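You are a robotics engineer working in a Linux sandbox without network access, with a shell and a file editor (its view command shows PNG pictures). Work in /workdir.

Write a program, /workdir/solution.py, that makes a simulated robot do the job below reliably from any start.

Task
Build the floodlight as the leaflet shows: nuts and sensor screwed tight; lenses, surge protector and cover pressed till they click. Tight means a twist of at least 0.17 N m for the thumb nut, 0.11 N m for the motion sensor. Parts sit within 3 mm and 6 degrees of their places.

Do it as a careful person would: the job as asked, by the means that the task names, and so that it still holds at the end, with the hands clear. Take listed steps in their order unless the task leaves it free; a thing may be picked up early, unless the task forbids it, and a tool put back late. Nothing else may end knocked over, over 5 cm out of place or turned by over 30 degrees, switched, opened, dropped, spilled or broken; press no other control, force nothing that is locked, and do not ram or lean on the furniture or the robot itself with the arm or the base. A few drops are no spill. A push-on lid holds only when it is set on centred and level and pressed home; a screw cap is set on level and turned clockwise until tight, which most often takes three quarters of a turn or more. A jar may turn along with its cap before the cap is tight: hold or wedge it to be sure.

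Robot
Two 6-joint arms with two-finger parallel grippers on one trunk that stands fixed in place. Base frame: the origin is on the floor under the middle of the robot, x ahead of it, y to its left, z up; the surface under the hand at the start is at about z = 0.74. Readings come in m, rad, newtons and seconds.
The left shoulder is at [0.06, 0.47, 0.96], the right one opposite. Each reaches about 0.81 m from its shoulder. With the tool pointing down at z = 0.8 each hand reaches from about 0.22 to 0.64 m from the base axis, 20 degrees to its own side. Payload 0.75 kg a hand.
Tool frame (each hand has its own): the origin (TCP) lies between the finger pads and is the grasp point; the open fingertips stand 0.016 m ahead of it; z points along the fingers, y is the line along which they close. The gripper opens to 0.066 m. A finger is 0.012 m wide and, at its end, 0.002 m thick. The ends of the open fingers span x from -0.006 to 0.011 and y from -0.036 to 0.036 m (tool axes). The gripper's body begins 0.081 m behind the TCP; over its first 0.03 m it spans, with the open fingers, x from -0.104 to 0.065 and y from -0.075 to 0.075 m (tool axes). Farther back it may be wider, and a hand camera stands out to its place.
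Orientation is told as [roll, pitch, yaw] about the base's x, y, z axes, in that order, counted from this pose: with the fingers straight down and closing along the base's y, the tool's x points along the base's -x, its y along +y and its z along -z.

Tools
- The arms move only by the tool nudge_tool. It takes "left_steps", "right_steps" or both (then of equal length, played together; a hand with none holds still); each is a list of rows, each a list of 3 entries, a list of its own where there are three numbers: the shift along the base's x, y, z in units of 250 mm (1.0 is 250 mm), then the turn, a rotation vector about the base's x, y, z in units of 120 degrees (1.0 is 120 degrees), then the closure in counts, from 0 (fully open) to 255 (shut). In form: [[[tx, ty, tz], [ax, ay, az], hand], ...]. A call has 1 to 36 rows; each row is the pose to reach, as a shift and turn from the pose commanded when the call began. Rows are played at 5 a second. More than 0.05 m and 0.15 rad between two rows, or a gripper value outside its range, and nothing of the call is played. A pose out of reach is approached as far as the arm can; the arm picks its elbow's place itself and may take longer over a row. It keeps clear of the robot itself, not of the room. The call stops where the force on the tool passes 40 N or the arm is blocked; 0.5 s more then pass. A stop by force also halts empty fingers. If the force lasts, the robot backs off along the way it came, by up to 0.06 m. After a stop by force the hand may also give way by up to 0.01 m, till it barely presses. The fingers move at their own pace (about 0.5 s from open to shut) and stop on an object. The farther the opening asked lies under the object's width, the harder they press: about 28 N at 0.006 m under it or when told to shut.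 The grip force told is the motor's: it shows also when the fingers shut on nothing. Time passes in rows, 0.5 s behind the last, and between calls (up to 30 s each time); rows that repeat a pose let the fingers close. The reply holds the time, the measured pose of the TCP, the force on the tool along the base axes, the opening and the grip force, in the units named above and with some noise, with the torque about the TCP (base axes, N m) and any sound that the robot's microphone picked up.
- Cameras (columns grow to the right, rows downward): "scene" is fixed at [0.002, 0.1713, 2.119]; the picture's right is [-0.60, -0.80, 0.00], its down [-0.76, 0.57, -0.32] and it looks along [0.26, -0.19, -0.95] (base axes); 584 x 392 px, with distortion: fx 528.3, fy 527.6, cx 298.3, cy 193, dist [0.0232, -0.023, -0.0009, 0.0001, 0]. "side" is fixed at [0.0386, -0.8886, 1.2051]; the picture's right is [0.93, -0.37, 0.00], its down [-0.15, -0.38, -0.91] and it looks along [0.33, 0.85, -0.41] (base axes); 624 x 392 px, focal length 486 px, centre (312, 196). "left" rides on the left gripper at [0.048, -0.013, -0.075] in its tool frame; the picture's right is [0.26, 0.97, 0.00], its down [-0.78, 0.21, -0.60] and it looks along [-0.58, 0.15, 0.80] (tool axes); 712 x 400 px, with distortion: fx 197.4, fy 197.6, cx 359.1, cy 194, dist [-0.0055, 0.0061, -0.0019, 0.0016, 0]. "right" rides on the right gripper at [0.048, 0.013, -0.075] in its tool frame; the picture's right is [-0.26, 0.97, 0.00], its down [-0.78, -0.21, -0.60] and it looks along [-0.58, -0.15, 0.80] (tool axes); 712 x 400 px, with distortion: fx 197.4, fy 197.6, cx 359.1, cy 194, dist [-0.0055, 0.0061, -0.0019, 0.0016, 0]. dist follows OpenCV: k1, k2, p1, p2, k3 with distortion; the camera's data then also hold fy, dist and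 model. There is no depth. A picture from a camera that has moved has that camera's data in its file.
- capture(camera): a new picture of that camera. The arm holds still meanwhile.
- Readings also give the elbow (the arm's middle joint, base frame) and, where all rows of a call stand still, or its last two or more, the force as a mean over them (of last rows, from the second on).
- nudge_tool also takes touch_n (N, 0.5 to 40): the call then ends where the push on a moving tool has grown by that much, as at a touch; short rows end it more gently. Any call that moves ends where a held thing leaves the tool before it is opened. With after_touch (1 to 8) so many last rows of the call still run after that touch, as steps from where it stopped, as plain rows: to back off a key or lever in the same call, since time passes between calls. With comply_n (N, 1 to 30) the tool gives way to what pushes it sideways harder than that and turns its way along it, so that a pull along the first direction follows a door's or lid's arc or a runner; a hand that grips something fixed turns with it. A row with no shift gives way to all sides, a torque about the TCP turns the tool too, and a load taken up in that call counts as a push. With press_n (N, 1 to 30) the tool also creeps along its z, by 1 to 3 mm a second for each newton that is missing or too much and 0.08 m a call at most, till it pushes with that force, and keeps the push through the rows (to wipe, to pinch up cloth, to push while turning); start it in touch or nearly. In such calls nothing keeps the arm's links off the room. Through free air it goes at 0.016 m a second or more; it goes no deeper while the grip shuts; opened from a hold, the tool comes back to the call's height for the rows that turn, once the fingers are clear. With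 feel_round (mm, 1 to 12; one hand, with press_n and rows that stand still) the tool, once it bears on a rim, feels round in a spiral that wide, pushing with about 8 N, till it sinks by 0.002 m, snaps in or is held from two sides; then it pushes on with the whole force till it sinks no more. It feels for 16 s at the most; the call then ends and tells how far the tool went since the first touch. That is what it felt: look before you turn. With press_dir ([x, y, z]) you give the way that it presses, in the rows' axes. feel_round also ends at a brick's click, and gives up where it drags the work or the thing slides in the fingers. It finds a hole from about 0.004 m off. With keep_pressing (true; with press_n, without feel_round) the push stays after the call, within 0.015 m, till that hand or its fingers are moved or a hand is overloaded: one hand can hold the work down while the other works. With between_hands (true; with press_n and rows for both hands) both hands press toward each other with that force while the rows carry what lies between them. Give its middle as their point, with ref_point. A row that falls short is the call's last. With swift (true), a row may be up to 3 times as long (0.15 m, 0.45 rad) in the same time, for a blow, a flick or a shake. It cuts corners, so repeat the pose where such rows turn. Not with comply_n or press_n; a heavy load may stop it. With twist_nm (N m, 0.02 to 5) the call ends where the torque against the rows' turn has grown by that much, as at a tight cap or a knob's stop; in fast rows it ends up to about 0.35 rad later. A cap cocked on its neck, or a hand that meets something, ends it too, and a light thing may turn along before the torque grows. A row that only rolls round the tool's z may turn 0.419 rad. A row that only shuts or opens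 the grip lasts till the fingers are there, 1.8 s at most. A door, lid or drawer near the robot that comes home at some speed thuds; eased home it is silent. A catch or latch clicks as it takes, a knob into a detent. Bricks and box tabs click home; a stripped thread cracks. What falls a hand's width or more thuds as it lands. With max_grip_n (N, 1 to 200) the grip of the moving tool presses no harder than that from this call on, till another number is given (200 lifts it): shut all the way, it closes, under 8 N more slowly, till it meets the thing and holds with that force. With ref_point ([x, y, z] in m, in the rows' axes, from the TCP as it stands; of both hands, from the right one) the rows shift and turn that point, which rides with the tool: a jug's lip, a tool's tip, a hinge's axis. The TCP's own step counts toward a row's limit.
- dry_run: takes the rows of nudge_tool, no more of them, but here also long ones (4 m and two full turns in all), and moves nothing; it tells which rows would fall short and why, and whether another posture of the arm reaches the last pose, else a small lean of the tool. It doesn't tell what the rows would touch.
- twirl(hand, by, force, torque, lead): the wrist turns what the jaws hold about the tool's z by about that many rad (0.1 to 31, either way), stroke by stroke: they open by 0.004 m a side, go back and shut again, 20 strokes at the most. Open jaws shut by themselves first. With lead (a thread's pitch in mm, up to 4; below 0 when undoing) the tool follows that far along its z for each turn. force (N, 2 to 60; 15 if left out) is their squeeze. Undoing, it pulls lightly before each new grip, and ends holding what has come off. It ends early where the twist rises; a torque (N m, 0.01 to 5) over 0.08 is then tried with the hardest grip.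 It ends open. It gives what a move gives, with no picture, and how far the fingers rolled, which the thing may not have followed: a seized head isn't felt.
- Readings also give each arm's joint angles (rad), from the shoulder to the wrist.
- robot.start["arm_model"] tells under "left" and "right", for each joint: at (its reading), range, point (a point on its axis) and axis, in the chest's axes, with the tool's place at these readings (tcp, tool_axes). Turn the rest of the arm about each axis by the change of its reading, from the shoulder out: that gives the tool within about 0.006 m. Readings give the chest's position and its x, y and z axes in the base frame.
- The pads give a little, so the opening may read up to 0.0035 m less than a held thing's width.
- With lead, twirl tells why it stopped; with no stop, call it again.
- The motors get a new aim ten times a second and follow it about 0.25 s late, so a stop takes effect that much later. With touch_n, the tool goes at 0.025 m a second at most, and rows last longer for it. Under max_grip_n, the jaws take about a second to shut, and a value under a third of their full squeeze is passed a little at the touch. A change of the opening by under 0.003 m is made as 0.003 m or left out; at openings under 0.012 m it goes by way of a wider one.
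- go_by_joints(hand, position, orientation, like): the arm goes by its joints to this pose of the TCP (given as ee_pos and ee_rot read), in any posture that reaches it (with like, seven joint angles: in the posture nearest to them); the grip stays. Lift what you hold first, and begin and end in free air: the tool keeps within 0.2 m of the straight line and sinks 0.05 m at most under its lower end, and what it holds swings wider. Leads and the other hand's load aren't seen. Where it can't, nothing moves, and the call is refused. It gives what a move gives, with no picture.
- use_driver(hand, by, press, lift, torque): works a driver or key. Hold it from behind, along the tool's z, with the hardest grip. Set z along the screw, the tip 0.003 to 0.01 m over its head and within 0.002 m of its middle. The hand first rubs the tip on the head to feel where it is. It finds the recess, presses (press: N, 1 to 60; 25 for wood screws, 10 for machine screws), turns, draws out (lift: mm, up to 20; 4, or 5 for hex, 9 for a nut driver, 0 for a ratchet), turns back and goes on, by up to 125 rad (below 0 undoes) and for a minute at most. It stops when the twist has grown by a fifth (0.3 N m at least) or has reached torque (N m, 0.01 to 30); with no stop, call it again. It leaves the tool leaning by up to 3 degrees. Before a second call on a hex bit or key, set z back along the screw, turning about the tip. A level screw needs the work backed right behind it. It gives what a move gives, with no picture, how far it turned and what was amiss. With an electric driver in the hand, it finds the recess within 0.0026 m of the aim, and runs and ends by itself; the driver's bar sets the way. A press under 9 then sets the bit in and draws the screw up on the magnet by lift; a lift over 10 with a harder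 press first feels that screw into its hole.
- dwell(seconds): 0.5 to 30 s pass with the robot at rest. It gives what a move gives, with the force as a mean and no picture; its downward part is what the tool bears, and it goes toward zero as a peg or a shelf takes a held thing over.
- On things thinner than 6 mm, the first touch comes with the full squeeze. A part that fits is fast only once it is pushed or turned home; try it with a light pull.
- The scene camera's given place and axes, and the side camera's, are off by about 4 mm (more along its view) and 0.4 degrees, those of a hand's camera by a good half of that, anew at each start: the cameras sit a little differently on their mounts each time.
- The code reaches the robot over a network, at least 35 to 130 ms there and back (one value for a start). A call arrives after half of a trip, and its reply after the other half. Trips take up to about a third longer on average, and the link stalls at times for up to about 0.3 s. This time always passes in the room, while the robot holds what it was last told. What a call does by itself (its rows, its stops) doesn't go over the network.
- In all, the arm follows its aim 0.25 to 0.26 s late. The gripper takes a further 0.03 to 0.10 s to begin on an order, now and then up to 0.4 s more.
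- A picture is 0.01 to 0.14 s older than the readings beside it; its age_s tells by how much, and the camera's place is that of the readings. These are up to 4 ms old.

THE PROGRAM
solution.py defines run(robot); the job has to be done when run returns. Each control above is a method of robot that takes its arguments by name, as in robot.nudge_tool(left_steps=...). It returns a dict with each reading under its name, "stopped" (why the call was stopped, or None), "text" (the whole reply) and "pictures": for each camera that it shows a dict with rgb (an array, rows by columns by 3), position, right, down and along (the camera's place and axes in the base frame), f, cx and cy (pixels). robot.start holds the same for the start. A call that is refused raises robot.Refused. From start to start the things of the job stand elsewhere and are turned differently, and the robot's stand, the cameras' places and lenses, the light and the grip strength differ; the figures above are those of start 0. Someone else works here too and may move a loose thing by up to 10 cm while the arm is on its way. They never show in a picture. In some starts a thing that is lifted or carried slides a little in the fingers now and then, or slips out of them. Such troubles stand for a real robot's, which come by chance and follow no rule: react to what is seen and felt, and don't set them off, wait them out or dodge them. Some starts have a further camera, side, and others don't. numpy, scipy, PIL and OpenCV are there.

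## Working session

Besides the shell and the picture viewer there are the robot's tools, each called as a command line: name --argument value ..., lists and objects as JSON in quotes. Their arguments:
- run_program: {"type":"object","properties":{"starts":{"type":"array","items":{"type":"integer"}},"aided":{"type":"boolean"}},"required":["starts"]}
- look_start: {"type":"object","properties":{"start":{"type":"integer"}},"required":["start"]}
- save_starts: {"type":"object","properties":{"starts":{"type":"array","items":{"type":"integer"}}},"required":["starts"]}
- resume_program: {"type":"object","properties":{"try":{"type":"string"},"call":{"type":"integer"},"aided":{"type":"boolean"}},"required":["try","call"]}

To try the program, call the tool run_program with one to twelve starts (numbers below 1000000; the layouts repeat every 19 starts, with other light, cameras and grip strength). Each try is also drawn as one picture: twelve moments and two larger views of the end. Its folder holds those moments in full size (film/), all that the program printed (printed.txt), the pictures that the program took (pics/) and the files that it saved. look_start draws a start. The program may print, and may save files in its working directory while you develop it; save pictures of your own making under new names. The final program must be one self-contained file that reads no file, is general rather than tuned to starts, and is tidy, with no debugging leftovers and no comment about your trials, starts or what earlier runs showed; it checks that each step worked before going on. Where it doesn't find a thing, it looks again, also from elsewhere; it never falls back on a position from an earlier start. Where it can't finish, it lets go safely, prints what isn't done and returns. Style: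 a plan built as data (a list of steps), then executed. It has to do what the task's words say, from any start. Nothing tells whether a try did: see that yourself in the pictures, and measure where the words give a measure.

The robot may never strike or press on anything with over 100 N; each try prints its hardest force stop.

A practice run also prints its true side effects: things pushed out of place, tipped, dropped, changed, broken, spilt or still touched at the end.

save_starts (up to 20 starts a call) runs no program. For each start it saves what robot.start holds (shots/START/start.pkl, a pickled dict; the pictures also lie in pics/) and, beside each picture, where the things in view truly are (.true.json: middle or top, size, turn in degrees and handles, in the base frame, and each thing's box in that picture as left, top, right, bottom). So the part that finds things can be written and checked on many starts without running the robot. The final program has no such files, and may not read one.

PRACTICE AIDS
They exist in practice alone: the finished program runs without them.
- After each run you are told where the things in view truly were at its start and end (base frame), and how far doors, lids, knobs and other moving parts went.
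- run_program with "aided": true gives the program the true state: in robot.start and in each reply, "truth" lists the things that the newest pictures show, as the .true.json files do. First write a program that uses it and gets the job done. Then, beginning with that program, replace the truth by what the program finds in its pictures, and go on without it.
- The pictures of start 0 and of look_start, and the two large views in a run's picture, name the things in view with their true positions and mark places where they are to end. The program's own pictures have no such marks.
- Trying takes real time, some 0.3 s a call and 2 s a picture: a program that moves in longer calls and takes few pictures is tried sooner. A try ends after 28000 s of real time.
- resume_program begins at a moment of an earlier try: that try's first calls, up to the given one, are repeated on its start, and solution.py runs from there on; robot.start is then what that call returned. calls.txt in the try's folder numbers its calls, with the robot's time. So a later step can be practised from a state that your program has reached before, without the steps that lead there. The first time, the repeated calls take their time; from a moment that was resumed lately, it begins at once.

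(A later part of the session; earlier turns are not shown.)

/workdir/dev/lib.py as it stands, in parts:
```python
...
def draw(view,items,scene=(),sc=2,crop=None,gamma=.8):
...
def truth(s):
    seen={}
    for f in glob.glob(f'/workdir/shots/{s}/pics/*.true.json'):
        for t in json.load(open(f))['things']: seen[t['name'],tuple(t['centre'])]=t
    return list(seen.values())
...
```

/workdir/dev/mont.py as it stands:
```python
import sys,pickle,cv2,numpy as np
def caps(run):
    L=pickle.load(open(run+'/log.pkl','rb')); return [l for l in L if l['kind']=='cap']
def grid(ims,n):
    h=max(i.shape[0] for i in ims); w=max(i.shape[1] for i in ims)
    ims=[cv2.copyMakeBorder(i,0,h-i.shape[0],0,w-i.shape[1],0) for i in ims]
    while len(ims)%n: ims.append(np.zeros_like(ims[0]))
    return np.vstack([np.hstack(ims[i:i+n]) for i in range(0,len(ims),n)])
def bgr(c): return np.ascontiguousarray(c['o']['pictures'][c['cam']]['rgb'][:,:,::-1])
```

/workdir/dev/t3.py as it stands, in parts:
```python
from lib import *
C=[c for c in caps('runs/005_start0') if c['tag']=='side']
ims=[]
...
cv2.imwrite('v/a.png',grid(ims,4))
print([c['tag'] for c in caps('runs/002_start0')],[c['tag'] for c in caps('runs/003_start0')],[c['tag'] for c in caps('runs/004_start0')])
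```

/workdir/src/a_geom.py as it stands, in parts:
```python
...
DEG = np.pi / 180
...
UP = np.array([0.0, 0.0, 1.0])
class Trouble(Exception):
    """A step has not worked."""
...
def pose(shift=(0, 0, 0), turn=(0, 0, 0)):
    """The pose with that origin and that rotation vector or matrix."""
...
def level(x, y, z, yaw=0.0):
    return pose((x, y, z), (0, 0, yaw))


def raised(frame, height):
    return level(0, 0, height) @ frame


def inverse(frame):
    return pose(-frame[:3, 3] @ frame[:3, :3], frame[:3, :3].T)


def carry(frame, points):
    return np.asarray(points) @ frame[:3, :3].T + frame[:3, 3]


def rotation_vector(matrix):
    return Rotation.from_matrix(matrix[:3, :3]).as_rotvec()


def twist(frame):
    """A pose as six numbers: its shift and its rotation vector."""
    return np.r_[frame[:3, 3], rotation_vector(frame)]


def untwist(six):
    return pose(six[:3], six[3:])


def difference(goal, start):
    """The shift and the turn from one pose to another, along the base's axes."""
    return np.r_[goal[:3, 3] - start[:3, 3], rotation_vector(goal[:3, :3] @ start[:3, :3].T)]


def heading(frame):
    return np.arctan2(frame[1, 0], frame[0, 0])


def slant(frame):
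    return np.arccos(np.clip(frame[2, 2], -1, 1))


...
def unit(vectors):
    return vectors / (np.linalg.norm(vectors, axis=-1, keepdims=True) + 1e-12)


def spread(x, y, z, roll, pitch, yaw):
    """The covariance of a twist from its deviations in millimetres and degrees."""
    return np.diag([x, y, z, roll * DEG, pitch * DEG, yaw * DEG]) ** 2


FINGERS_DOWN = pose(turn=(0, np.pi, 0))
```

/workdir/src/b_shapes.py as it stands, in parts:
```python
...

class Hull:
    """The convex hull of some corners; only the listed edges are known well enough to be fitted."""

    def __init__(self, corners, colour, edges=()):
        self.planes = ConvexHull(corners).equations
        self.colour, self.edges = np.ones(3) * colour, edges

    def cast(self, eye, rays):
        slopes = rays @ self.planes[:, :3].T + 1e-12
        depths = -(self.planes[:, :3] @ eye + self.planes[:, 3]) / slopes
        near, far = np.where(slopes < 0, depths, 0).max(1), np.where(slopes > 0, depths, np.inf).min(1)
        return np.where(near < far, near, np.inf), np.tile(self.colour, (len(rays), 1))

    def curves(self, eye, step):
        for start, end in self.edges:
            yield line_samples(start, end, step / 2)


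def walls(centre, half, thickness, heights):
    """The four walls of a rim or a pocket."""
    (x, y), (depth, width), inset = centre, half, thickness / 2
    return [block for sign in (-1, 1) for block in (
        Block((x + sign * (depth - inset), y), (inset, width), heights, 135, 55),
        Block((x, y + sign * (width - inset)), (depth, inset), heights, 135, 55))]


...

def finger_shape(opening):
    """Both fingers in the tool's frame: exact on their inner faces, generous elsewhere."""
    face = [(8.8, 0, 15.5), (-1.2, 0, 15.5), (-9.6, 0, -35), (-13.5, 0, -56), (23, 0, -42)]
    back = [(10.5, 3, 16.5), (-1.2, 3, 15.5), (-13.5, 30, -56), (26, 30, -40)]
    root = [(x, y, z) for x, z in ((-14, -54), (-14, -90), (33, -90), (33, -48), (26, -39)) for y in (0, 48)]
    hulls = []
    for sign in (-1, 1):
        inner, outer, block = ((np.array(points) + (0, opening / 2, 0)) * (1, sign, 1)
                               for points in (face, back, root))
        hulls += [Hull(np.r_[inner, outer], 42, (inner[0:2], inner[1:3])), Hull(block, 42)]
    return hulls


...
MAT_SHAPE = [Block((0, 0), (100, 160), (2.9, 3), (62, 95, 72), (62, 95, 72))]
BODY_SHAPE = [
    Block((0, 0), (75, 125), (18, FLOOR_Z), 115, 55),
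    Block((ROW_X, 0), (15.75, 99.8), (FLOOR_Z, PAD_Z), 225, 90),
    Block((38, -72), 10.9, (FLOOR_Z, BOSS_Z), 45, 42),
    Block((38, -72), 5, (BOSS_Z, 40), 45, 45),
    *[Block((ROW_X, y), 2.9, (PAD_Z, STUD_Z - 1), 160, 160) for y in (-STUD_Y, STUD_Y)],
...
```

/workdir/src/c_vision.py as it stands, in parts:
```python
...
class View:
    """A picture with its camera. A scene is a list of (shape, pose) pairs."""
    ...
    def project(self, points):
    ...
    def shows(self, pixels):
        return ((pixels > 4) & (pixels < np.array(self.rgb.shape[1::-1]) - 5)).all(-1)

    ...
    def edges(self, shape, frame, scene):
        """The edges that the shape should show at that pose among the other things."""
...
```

```bash
cd /workdir
cat > src/d_arm.py <<'E'
# --------------------------------------------------------------------------------------------- arm

JOINTS = [0, 1, 3, 4, 5, 6]
STIFFNESS = np.array([43e3, 265e3, 227e3, 78e3, 37e3, 10.4e3])      # N mm for each radian
ERROR_SIZES = np.r_[np.array([1.5, 0.4, 0.4, 3.5, 3.5, 3.5]) * DEG,  # the joints' zeros
                    8, 8, 2.5,                                       # the arm's place
                    2.5, 2.5, 2.5, np.full(3, 0.3 * DEG)]            # the camera's mount
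FULL_OPENING, FINGER_REACH, WRIST_LENGTH, WRIST_REACH = 66.1, 16.0, 200.0, 592.0


class Arm:
    """One arm with its camera. Poses are true ones, as far as the calibration knows them."""

    def __init__(self, robot, name):
        self.robot, self.name = robot, name
        model, chest = robot.start["arm_model"][name], np.array(robot.start["chest position"])
        self.zero = np.array(model["at"])[JOINTS]
        self.axes = unit(np.array(model["axis"])[JOINTS])
        self.pivots = (np.array(model["point"])[JOINTS] + chest) * 1000
        self.zero_tool = pose((model["tcp"] + chest) * 1000, rotation_vector(np.array(model["tool_axes"]).T))
        self.mount = inverse(self.zero_tool) @ View(robot.start["pictures"][name]).pose
        self.errors, self.covariance = np.zeros(len(ERROR_SIZES)), np.diag(ERROR_SIZES ** 2)
        self.joints = self.zero
        self.lead = np.zeros(6)     # how far each joint's command is ahead of the joint
        self.closure = 0
        self.sounds = ""
        self.read(robot.start)

    # kinematics

    def forward(self, joints):
        """The tool's pose and its Jacobian for these joint angles."""
        frame, axes, pivots = np.eye(4), [], []
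        for axis, pivot, angle in zip(self.axes, self.pivots, joints - self.zero):
            axes.append(frame[:3, :3] @ axis)
            pivots.append(carry(frame, pivot))
            turn = cv2.Rodrigues(axis * angle)[0]
            frame = frame @ pose(pivot - turn @ pivot, turn)
        tool = frame @ self.zero_tool
        return tool, np.c_[np.cross(axes, tool[:3, 3] - pivots), axes].T

    def tool_at(self, joints, errors):
        return pose(errors[6:9]) @ self.forward(joints + errors[:6])[0]

    def camera_at(self, errors):
        return self.tool_at(self.joints, errors) @ self.mount @ untwist(errors[9:])

    @property
    def tool(self):
        return self.tool_at(self.joints, self.errors)

    def stretch(self, tool):
        """The way from the shoulder to the wrist."""
        return carry(tool, (0, 0, -WRIST_LENGTH)) - self.pivots[1] - self.errors[6:9]

    def roll(self, tool):
        """How far the hand is turned from its middle position, anticlockwise as seen from above."""
        x, y, _ = self.stretch(tool)
        return wrapped(heading(tool @ FINGERS_DOWN) - np.arctan2(y, x))

    def reaches(self, tool):
        return 150 < np.linalg.norm(self.stretch(tool)) < WRIST_REACH and abs(self.roll(tool)) < 150 * DEG

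    def within_reach(self, tool):
        """That pose, leaned towards the shoulder as far as the wrist needs it."""
        for _ in range(60):
            way = self.stretch(tool)
            if np.linalg.norm(way) < WRIST_REACH + 5:
                break
            tool = pose(tool[:3, 3], cv2.Rodrigues(unit(np.cross(way, UP)) * DEG)[0] @ tool[:3, :3])
        return tool

    def solve(self, goal):
        """The joint readings at which the tool has that pose."""
        joints = self.zero.copy()
        (x, y, _), (start_x, start_y, _) = self.stretch(goal), self.stretch(self.zero_tool)
        joints[0] += self.axes[0, 2] * wrapped(np.arctan2(y, x) - np.arctan2(start_y, start_x))
        joints[5] += self.axes[5, 2] * (self.roll(goal) - self.roll(self.zero_tool))
        for _ in range(50):
            tool, jacobian = self.forward(joints)
            miss = difference(pose(-self.errors[6:9]) @ goal, tool)
            if np.abs(miss).max() < 1e-5:
                return joints - self.errors[:6]
            step = np.linalg.lstsq(jacobian, miss, rcond=None)[0]
            joints += step / max(1, 3 * np.abs(step).max())
        raise Trouble(f"the {self.name} arm doesn't reach {goal[:3, 3].round()}")

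    # senses

    def read(self, reply):
        reading = Rotation.from_euler("xyz", reply[f"{self.name}_ee_rot"]).as_matrix()
        self.joints = np.array(reply[f"{self.name}_joint angles"])[JOINTS]
        self.refine_joints(pose(np.array(reply[f"{self.name}_ee_pos"]) * 1000, reading) @ FINGERS_DOWN)
        self.opening = reply[f"{self.name}_gripper_width"] * 1000
        self.sounds += reply["text"]

    def refine_joints(self, reading):
        """The tool's pose is read more finely than the joints are."""
        weights = np.array([10, 10, 10, 3000, 3000, 3000])
        tool, jacobian = self.forward(self.joints)
        slopes, miss = jacobian * weights[:, None], difference(reading, tool) * weights
        self.joints = self.joints + np.linalg.solve(slopes.T @ slopes + 2e5 * np.eye(6), slopes.T @ miss)

    def look(self):
        view = View(self.robot.capture(camera=self.name)["pictures"][self.name])
        self.refine_joints(view.pose @ inverse(self.mount))
        view.pose, view.foreground = self.camera_at(self.errors), [(finger_shape(self.opening), self.tool)]
        return view

    def sighting(self, seen, frame, errors):
        """The twist between a sighting and the pose that these errors foretell, with its slopes."""
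        def miss(trial):
            return twist(inverse(self.camera_at(trial) @ seen) @ frame)

        here = miss(errors)
        return here, np.array([(miss(errors + d) - here) / d.sum() for d in np.diag(ERROR_SIZES / 100)]).T

    def doubt(self, view, frame):
        """The covariance of the place where something at that pose appears."""
        slopes = self.sighting(inverse(view.pose) @ frame, frame, self.errors)[1]
        return slopes @ self.covariance @ slopes.T

    def calibrate(self, view, fit, frame):
        """Learns the arm's errors from the fit of something that truly is at that pose."""
        seen, before = inverse(view.pose) @ fit.pose, self.errors
        self.covariance[6:9, 6:9] += np.diag([0.4, 0.4, 0.2]) ** 2
        noise = fit.covariance + spread(0.15, 0.15, 0.2, 0.12, 0.12, 0.08)
        for _ in range(3):
            miss, slopes = self.sighting(seen, frame, self.errors)
            gain = self.covariance @ slopes.T @ np.linalg.inv(slopes @ self.covariance @ slopes.T + noise)
            self.errors = before - gain @ (miss + slopes @ (before - self.errors))
        self.covariance = self.covariance - gain @ slopes @ self.covariance
        view.pose, view.foreground = self.camera_at(self.errors), [(finger_shape(self.opening), self.tool)]

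    # motion

    def friction_band(self, joints):
        """The leads at which each joint just moves backwards and forwards."""
        load = np.linalg.norm(self.stretch(self.forward(joints)[0])[:2]) / WRIST_REACH
        return (np.array([-2.5, -30 * load, -13, -0.7, -6, -3]) / 1000,
                np.array([2.5, -5, 1, 0.7, 5, 3]) / 1000)

    def lead_for(self, joints):
        """The leads that bring each joint to that angle across its friction."""
        backwards, forwards = self.friction_band(joints)
        change = joints - self.joints
        return np.where(np.abs(change) < 4e-4, self.lead, np.where(change > 0, forwards, backwards))

    def play(self, commands, step=45.0, rest=0, **options):
        """Leads the command along straight lines through these joint angles."""
        stations = [self.joints + self.lead, *commands]
        origin, rows = self.forward(stations[0])[0], []
        for first, second in zip(stations, stations[1:]):
            start, middle, end = (self.forward(joints)[0] for joints in (first, (first + second) / 2, second))
            turn = np.linalg.norm(difference(middle, start)[3:]) + np.linalg.norm(difference(end, middle)[3:])
            count = int(max(np.linalg.norm(end[:3, 3] - start[:3, 3]) / step, turn / 0.125)) + 1
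            for share in np.arange(1, count + 1) / count:
                tool = self.forward(first + share * (second - first))[0]
                tool[:3, 3] = start[:3, 3] + share * (end[:3, 3] - start[:3, 3])
                change = difference(tool, origin)
                rows.append([(change[:3] / 250).tolist(), (change[3:] / (120 * DEG)).tolist(), self.closure])
        reply = self.robot.nudge_tool(**{f"{self.name}_steps": rows + rows[-1:] * rest}, **options)
        self.read(reply)
        self.lead = commands[-1] - self.joints
        if reply["stopped"]:
            self.relax()
        return reply["stopped"]

    def relax(self):
        """In free air no lead can be larger than the joint's friction."""
        self.lead = np.clip(self.lead, *self.friction_band(self.joints))

    def move_joints(self, *stations, **options):
        start, lead, commands = self.joints, self.lead, []
        for joints in stations:
            commands.append(joints + self.lead_for(joints))
            self.joints, self.lead = joints, commands[-1] - joints
        expected, (self.joints, self.lead) = self.lead, (start, lead)
        stopped = self.play(commands, **options)
        if stopped:
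            raise Trouble(f"the {self.name} arm was stopped: {stopped}")
        self.lead = np.where(np.abs(self.joints - start) > 0.005, expected, self.lead)
        self.relax()

    def move(self, *goals, **options):
        """Goes through free air along straight lines."""
        self.move_joints(*[self.solve(self.within_reach(goal)) for goal in goals], **options)

    def travel(self, goal, height):
        """Goes to a pose with the tool at least that high on its way across."""
        self.move(*[raised(tool, max(0, height - tool[2, 3])) for tool in (self.tool, goal)], goal, rest=1)

    def settle(self, goal, point=(0, 0, 0), tolerance=0.35):
        """Brings a point of the tool's frame exactly to where that pose has it; the wrist does the last bit."""
        goal = self.within_reach(goal)
        for _ in range(8):
            miss = difference(goal @ pose(point), self.tool @ pose(point))
            jacobian = self.forward(self.joints + self.errors[:6])[1]
            jacobian[:3] += np.cross(jacobian[3:].T, self.tool[:3, :3] @ point).T
            trim = np.r_[0, 0, 0, np.linalg.solve(jacobian[[0, 1, 5], 3:], miss[[0, 1, 5]])]
            left = miss - jacobian @ trim
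            if abs(left[2]) > 1.2 or np.linalg.norm(left[3:5]) > 0.9 * DEG:
                self.move(goal, step=15)
            elif np.linalg.norm(miss[:2]) > tolerance or abs(miss[5]) > tolerance / 100:
                self.move_joints(self.joints + trim)
            else:
                break

    def push(self, goal, force, step=4.0, rest=1):
        """Goes to a pose that may be barred, and bears down there with that force."""
        joints = self.solve(goal)
        load = -force * self.forward(joints + self.errors[:6])[1][2] / STIFFNESS
        backwards, forwards = self.friction_band(joints)
        sinking = self.solve(raised(goal, -1)) > joints
        return self.play([joints + np.where(sinking, forwards, backwards) * (0, 1, 1, 0, 1, 0) + load], step, rest)

    def open(self, width, rest=1):
        self.closure = int(255 * np.clip(1 - width / FULL_OPENING, 0, 1))
        self.play([self.joints + self.lead], rest=rest)


E
python3 - <<'E'
import re
s=open('src/a_geom.py').read()
s=s.replace('''def slant(frame):''','''def wrapped(angle):
    return (angle + np.pi) % (2 * np.pi) - np.pi


def slant(frame):''')
open('src/a_geom.py','w').write(s)
s=open('src/b_shapes.py').read()
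a=s.index('class Hull:'); b=s.index('def walls(')
s=s[:a]+'''class Hull:
    """The convex hull of some corners: it hides what lies behind it, but has no edges to be fitted."""

    def __init__(self, corners, colour):
        self.planes, self.colour = ConvexHull(corners).equations, np.ones(3) * colour

    def cast(self, eye, rays):
        slopes = rays @ self.planes[:, :3].T + 1e-12
        depths = -(self.planes[:, :3] @ eye + self.planes[:, 3]) / slopes
        near, far = np.where(slopes < 0, depths, 0).max(1), np.where(slopes > 0, depths, np.inf).min(1)
        return np.where(near < far, near, np.inf), np.tile(self.colour, (len(rays), 1))

    def curves(self, eye, step):
        return ()


'''+s[b:]
a=s.index('def finger_shape('); b=s.index('WOOD =')
s=s[:a]+'''def finger_corners(opening):
    """The corners of each finger in the tool's frame."""
    corners = [(x, y, 17) for x in (-2.5, 11) for y in (-0.7, 3.5)]
    corners += [(-14.5, -0.7, -56), (-14.5, 30, -56), (25, -0.7, -40), (26, 30, -40)]
    return [(np.array(corners) + (0, opening / 2, 0)) * (1, side, 1) for side in (-1, 1)]


def finger_shape(opening):
    """Both fingers and their roots in the tool's frame."""
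    outline = (-15, -53), (-15, -90), (33, -90), (33, -48), (26, -39)
    roots = [[(x, side * (y + opening / 2), z) for x, z in outline for y in (-0.7, 48)] for side in (-1, 1)]
    return [Hull(corners, 42) for corners in finger_corners(opening) + roots]


'''+s[b:]
open('src/b_shapes.py','w').write(s)
E
cat > dev/t5.py <<'E'
from lib import *
import time
class R: 
    start=start(0)
    def capture(s,camera): return s.o
r=R()
C=[c for c in caps('runs/003_start0') if c['tag']=='body']
B=level(422,-10,740)
def setq(a,c):
    v=View(c['o']['pictures'][a.name]); e=a.errors; a.errors=e*0; a.joints=a.solve(v.pose@inverse(a.mount)); a.errors=e; r.o=c['o']
A={}
if __name__=='__main__':
  for n in ('left','right'):
    a=Arm(r,n); out=[]; t=time.time()
    for c in C:
        if c['cam']!=n: continue
        setq(a,c); v=a.look(); f=v.fit(BODY_SHAPE+MAT_SHAPE,B,a.doubt(v,B)); out.append(f.score)
    print(n,np.array(out),time.time()-t)
for n in ('left','right'):
    a=A[n]=Arm(r,n); k=0
    for c in [c for c in C if c['cam']==n][::4]:
        setq(a,c); v=a.look(); f=v.fit(BODY_SHAPE+MAT_SHAPE,B,a.doubt(v,B)+spread(1,1,1,.3,.3,.3))
        if f.score>.6: a.calibrate(v,f,B)
        if __name__=='__main__': print(n,'%.2f'%f.score,twist(inverse(B)@f.pose)*[1,1,1,57,57,57],a.errors[:6]/DEG,a.errors[6:9],a.mount[:3,:3]@a.errors[9:12])
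E
python3 dev/t5.py
```

```text
left [0.87 0.93 0.84 0.83 0.88 0.86 0.92 0.88 0.88 0.9  0.82 0.85 0.93 0.87 0.88 0.8  0.93 0.96 0.91 0.93 0.91 0.89 0.82 0.9  0.87 0.93 0.   0.   0.84 0.95 1.   0.91 0.81 0.73 0.9  0.9 ] 12.88433837890625
right [0.91 0.96 0.98 0.95 0.94 0.96 0.95 0.92 0.87 0.88 0.94 0.96 0.99 0.94 0.93 0.94 1.   0.96 0.98 0.95 0.97 0.91 0.9  0.98 0.93 0.96] 12.3261137008667
left 0.87 [ 0.75 -2.41  3.63 -2.81  1.36  6.09] [ 0.91  0.08  0.01 -3.09  1.12 -4.52] [ 4.16 -5.56 -0.1 ] [0.15 0.66 0.06]
left 0.88 [-0.71  0.1  -0.01  0.06  0.09 -0.05] [ 0.82  0.08  0.03 -3.21  1.09 -4.57] [ 3.44 -5.35 -0.09] [-0.32  1.33  0.03]
left 0.88 [-0.23 -0.34  0.37 -0.09  0.03 -0.04] [ 1.07  0.18 -0.02 -3.21  1.01 -4.31] [ 4.72 -3.14  0.35] [-0.49  1.88 -0.16]
left 0.93 [-0.07  0.02 -0.5   0.1   0.09  0.08] [ 1.17  0.18  0.01 -3.27  0.92 -4.22] [ 4.97 -2.42  0.72] [-0.44  2.22 -0.03]
left 0.93 [-0.56 -0.55  0.3  -0.06  0.17  0.04] [ 0.94  0.27 -0.04 -3.35  0.86 -4.44] [ 3.26 -3.39  0.57] [-0.44  2.01 -0.73]
left 0.92 [ 0.02  0.06  0.31 -0.06  0.06 -0.09] [ 0.94  0.27 -0.05 -3.36  0.88 -4.43] [ 3.16 -3.5   0.38] [-0.37  2.03 -0.65]
left 0.87 [ 0.22  0.04  0.03 -0.13 -0.13 -0.05] [ 0.94  0.26 -0.03 -3.35  0.89 -4.42] [ 3.17 -3.59  0.4 ] [-0.39  2.   -0.74]
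left 0.74 [-0.32 -0.25  1.01 -0.01  0.01  0.07] [ 1.02  0.15 -0.02 -3.37  0.97 -4.34] [ 3.95 -2.98 -0.81] [-0.37  2.06 -0.77]
left 0.81 [-0.08  0.18  0.32 -0.22  0.2  -0.07] [ 1.03  0.15 -0.02 -3.38  0.97 -4.33] [ 3.91 -3.11 -0.93] [-0.49  2.04 -0.84]
right 0.91 [ 8.33 11.9   3.63  1.82 -2.22 -0.87] [-0.33  0.13  0.07  0.38  2.63 -1.2 ] [ 3.37  1.38 -0.29] [ 0.25 -0.29  0.25]
right 0.94 [-0.15 -2.24 -0.73 -0.11  0.09 -0.12] [-0.26 -0.01 -0.01  0.1   2.53 -1.13] [ 4.79  0.91 -0.23] [-1.94  0.    2.02]
right 0.87 [-1.58 -0.54  1.09  0.26  0.04 -0.04] [ 0.02 -0.15  0.04  0.07  2.9  -0.86] [ 9.   -0.   -1.27] [-3.4   0.61  2.49]
right 0.99 [ 0.25 -0.08  0.17  0.03 -0.05  0.01] [-0.01 -0.09 -0.03  0.09  2.91 -0.88] [ 8.73  0.1  -1.07] [-3.38  0.7   2.51]
right 1.00 [-0.44 -0.02  0.24  0.15  0.07  0.06] [-0.03 -0.06 -0.08  0.06  2.97 -0.88] [ 8.84  0.32 -1.13] [-3.31  0.91  2.58]
right 0.97 [-0.06 -0.47 -0.38  0.01 -0.03 -0.  ] [ 0.01 -0.08 -0.03  0.07  2.94 -0.85] [ 9.31  0.48 -0.64] [-3.27  0.96  2.77]
right 0.92 [ 0.5  -0.09 -0.24  0.07 -0.04  0.04] [ 0.06 -0.13  0.05  0.07  2.92 -0.78] [ 9.6   0.31 -0.18] [-3.21  0.92  3.16]
```

```bash
cd /workdir && cat > dev/t6.py <<'E'
from t5 import *
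SH={'diode board':BOARD_SHAPE,'lens plate':PLATE_SHAPE,'thumb nut':NUT_SHAPE,'frosted lens':LENS_SHAPE,'surge protector':SURGE_SHAPE,'lamp driver':DRIVER_SHAPE,'gear cover':COVER_SHAPE,'motion sensor':SENSOR_SHAPE}
T=[(t['name'],level(t['centre'][0]*1000,t['centre'][1]*1000,t['foot_top_z'][0]*1000,(t['yaw']+90)*DEG)) for t in truth(0) if t['name'] in SH]
ims=[];OBS=[]
for c in [c for c in caps('runs/005_start0') if c['tag']=='side']+[c for c in caps('runs/002_start0') if c['tag']=='part']:
    a=A[c['cam']]
    try: setq(a,c)
    except Trouble: continue
    v=a.look()
    for n,F in T:
        d=np.linalg.norm(F[:3,3]-v.pose[:3,3]); px=v.project(F[:3,3]+[0,0,8])
        if d>(200 if 'r' not in n[-2:] else 240) or not v.shows(px): continue
        f=v.fit(SH[n],F,spread(4,4,2,.5,.5,2)); e=v.edges(SH[n],f.pose,[])
        if len(e.points)<20: continue
        OBS.append((n,v,f.pose))
        if __name__=='__main__':
            print(n,int(d),'%.2f'%f.score,difference(f.pose,F)*[1,1,1,57,57,57])
            w=int(max(np.ptp(e.pixels,axis=0))*1.3+6); w=min(w,399)
            ims.append(draw(v,[(SH[n],f.pose)],sc=330/w,crop=(*(e.pixels.min(0)+e.pixels.max(0))/2,w,w)))
if __name__=='__main__': cv2.imwrite('v/a.png',grid(ims,6))
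E
python3 dev/t6.py
```

```text
surge protector 112 0.92 [ 4.41 -0.78  0.32 -0.02 -0.39 -0.42]
motion sensor 121 0.71 [-1.05 -1.29  3.34  0.08 -0.27 -0.  ]
frosted lens 114 0.80 [-0.02 -0.19  0.   -0.07 -0.24  0.  ]
thumb nut 177 0.86 [ 2.25  1.12 -1.23  0.05  0.07  0.  ]
frosted lens 139 0.71 [ 1.16 -1.35 -0.49  0.02 -0.03  0.  ]
thumb nut 150 0.95 [ 2.95  1.13 -2.07 -0.07  0.15  0.  ]
gear cover 158 0.83 [ 0.5   1.13  0.62  0.01 -0.05 -0.51]
lamp driver 231 0.79 [-0.35 -1.54 -0.81 -0.47 -0.23  0.34]
gear cover 154 0.05 [-3.68 -6.71 -0.46  0.05 -0.03  1.07]
lamp driver 139 0.94 [-0.58  0.89 -0.51  0.22 -0.06 -0.17]
frosted lens 180 0.89 [-0.72  0.22 -0.47 -0.04 -0.08  0.  ]
frosted lens 133 0.96 [-0.67  0.66 -0.2  -0.04 -0.16  0.  ]
surge protector 140 1.00 [ 0.78  0.05 -1.6  -0.07 -0.19  0.14]
surge protector 210 0.91 [ 2.35 -4.94 -2.93 -0.27 -0.11  0.71]
motion sensor 159 0.83 [ 0.77  1.09  3.54 -0.01 -0.08  0.  ]
frosted lens 180 0.74 [ 0.35 -0.99  0.32  0.04  0.01  0.  ]
thumb nut 134 0.90 [ 0.96  0.5  -1.88 -0.02  0.06  0.  ]
frosted lens 133 0.83 [ 0.33 -0.86 -0.09 -0.05 -0.1  -0.  ]
```

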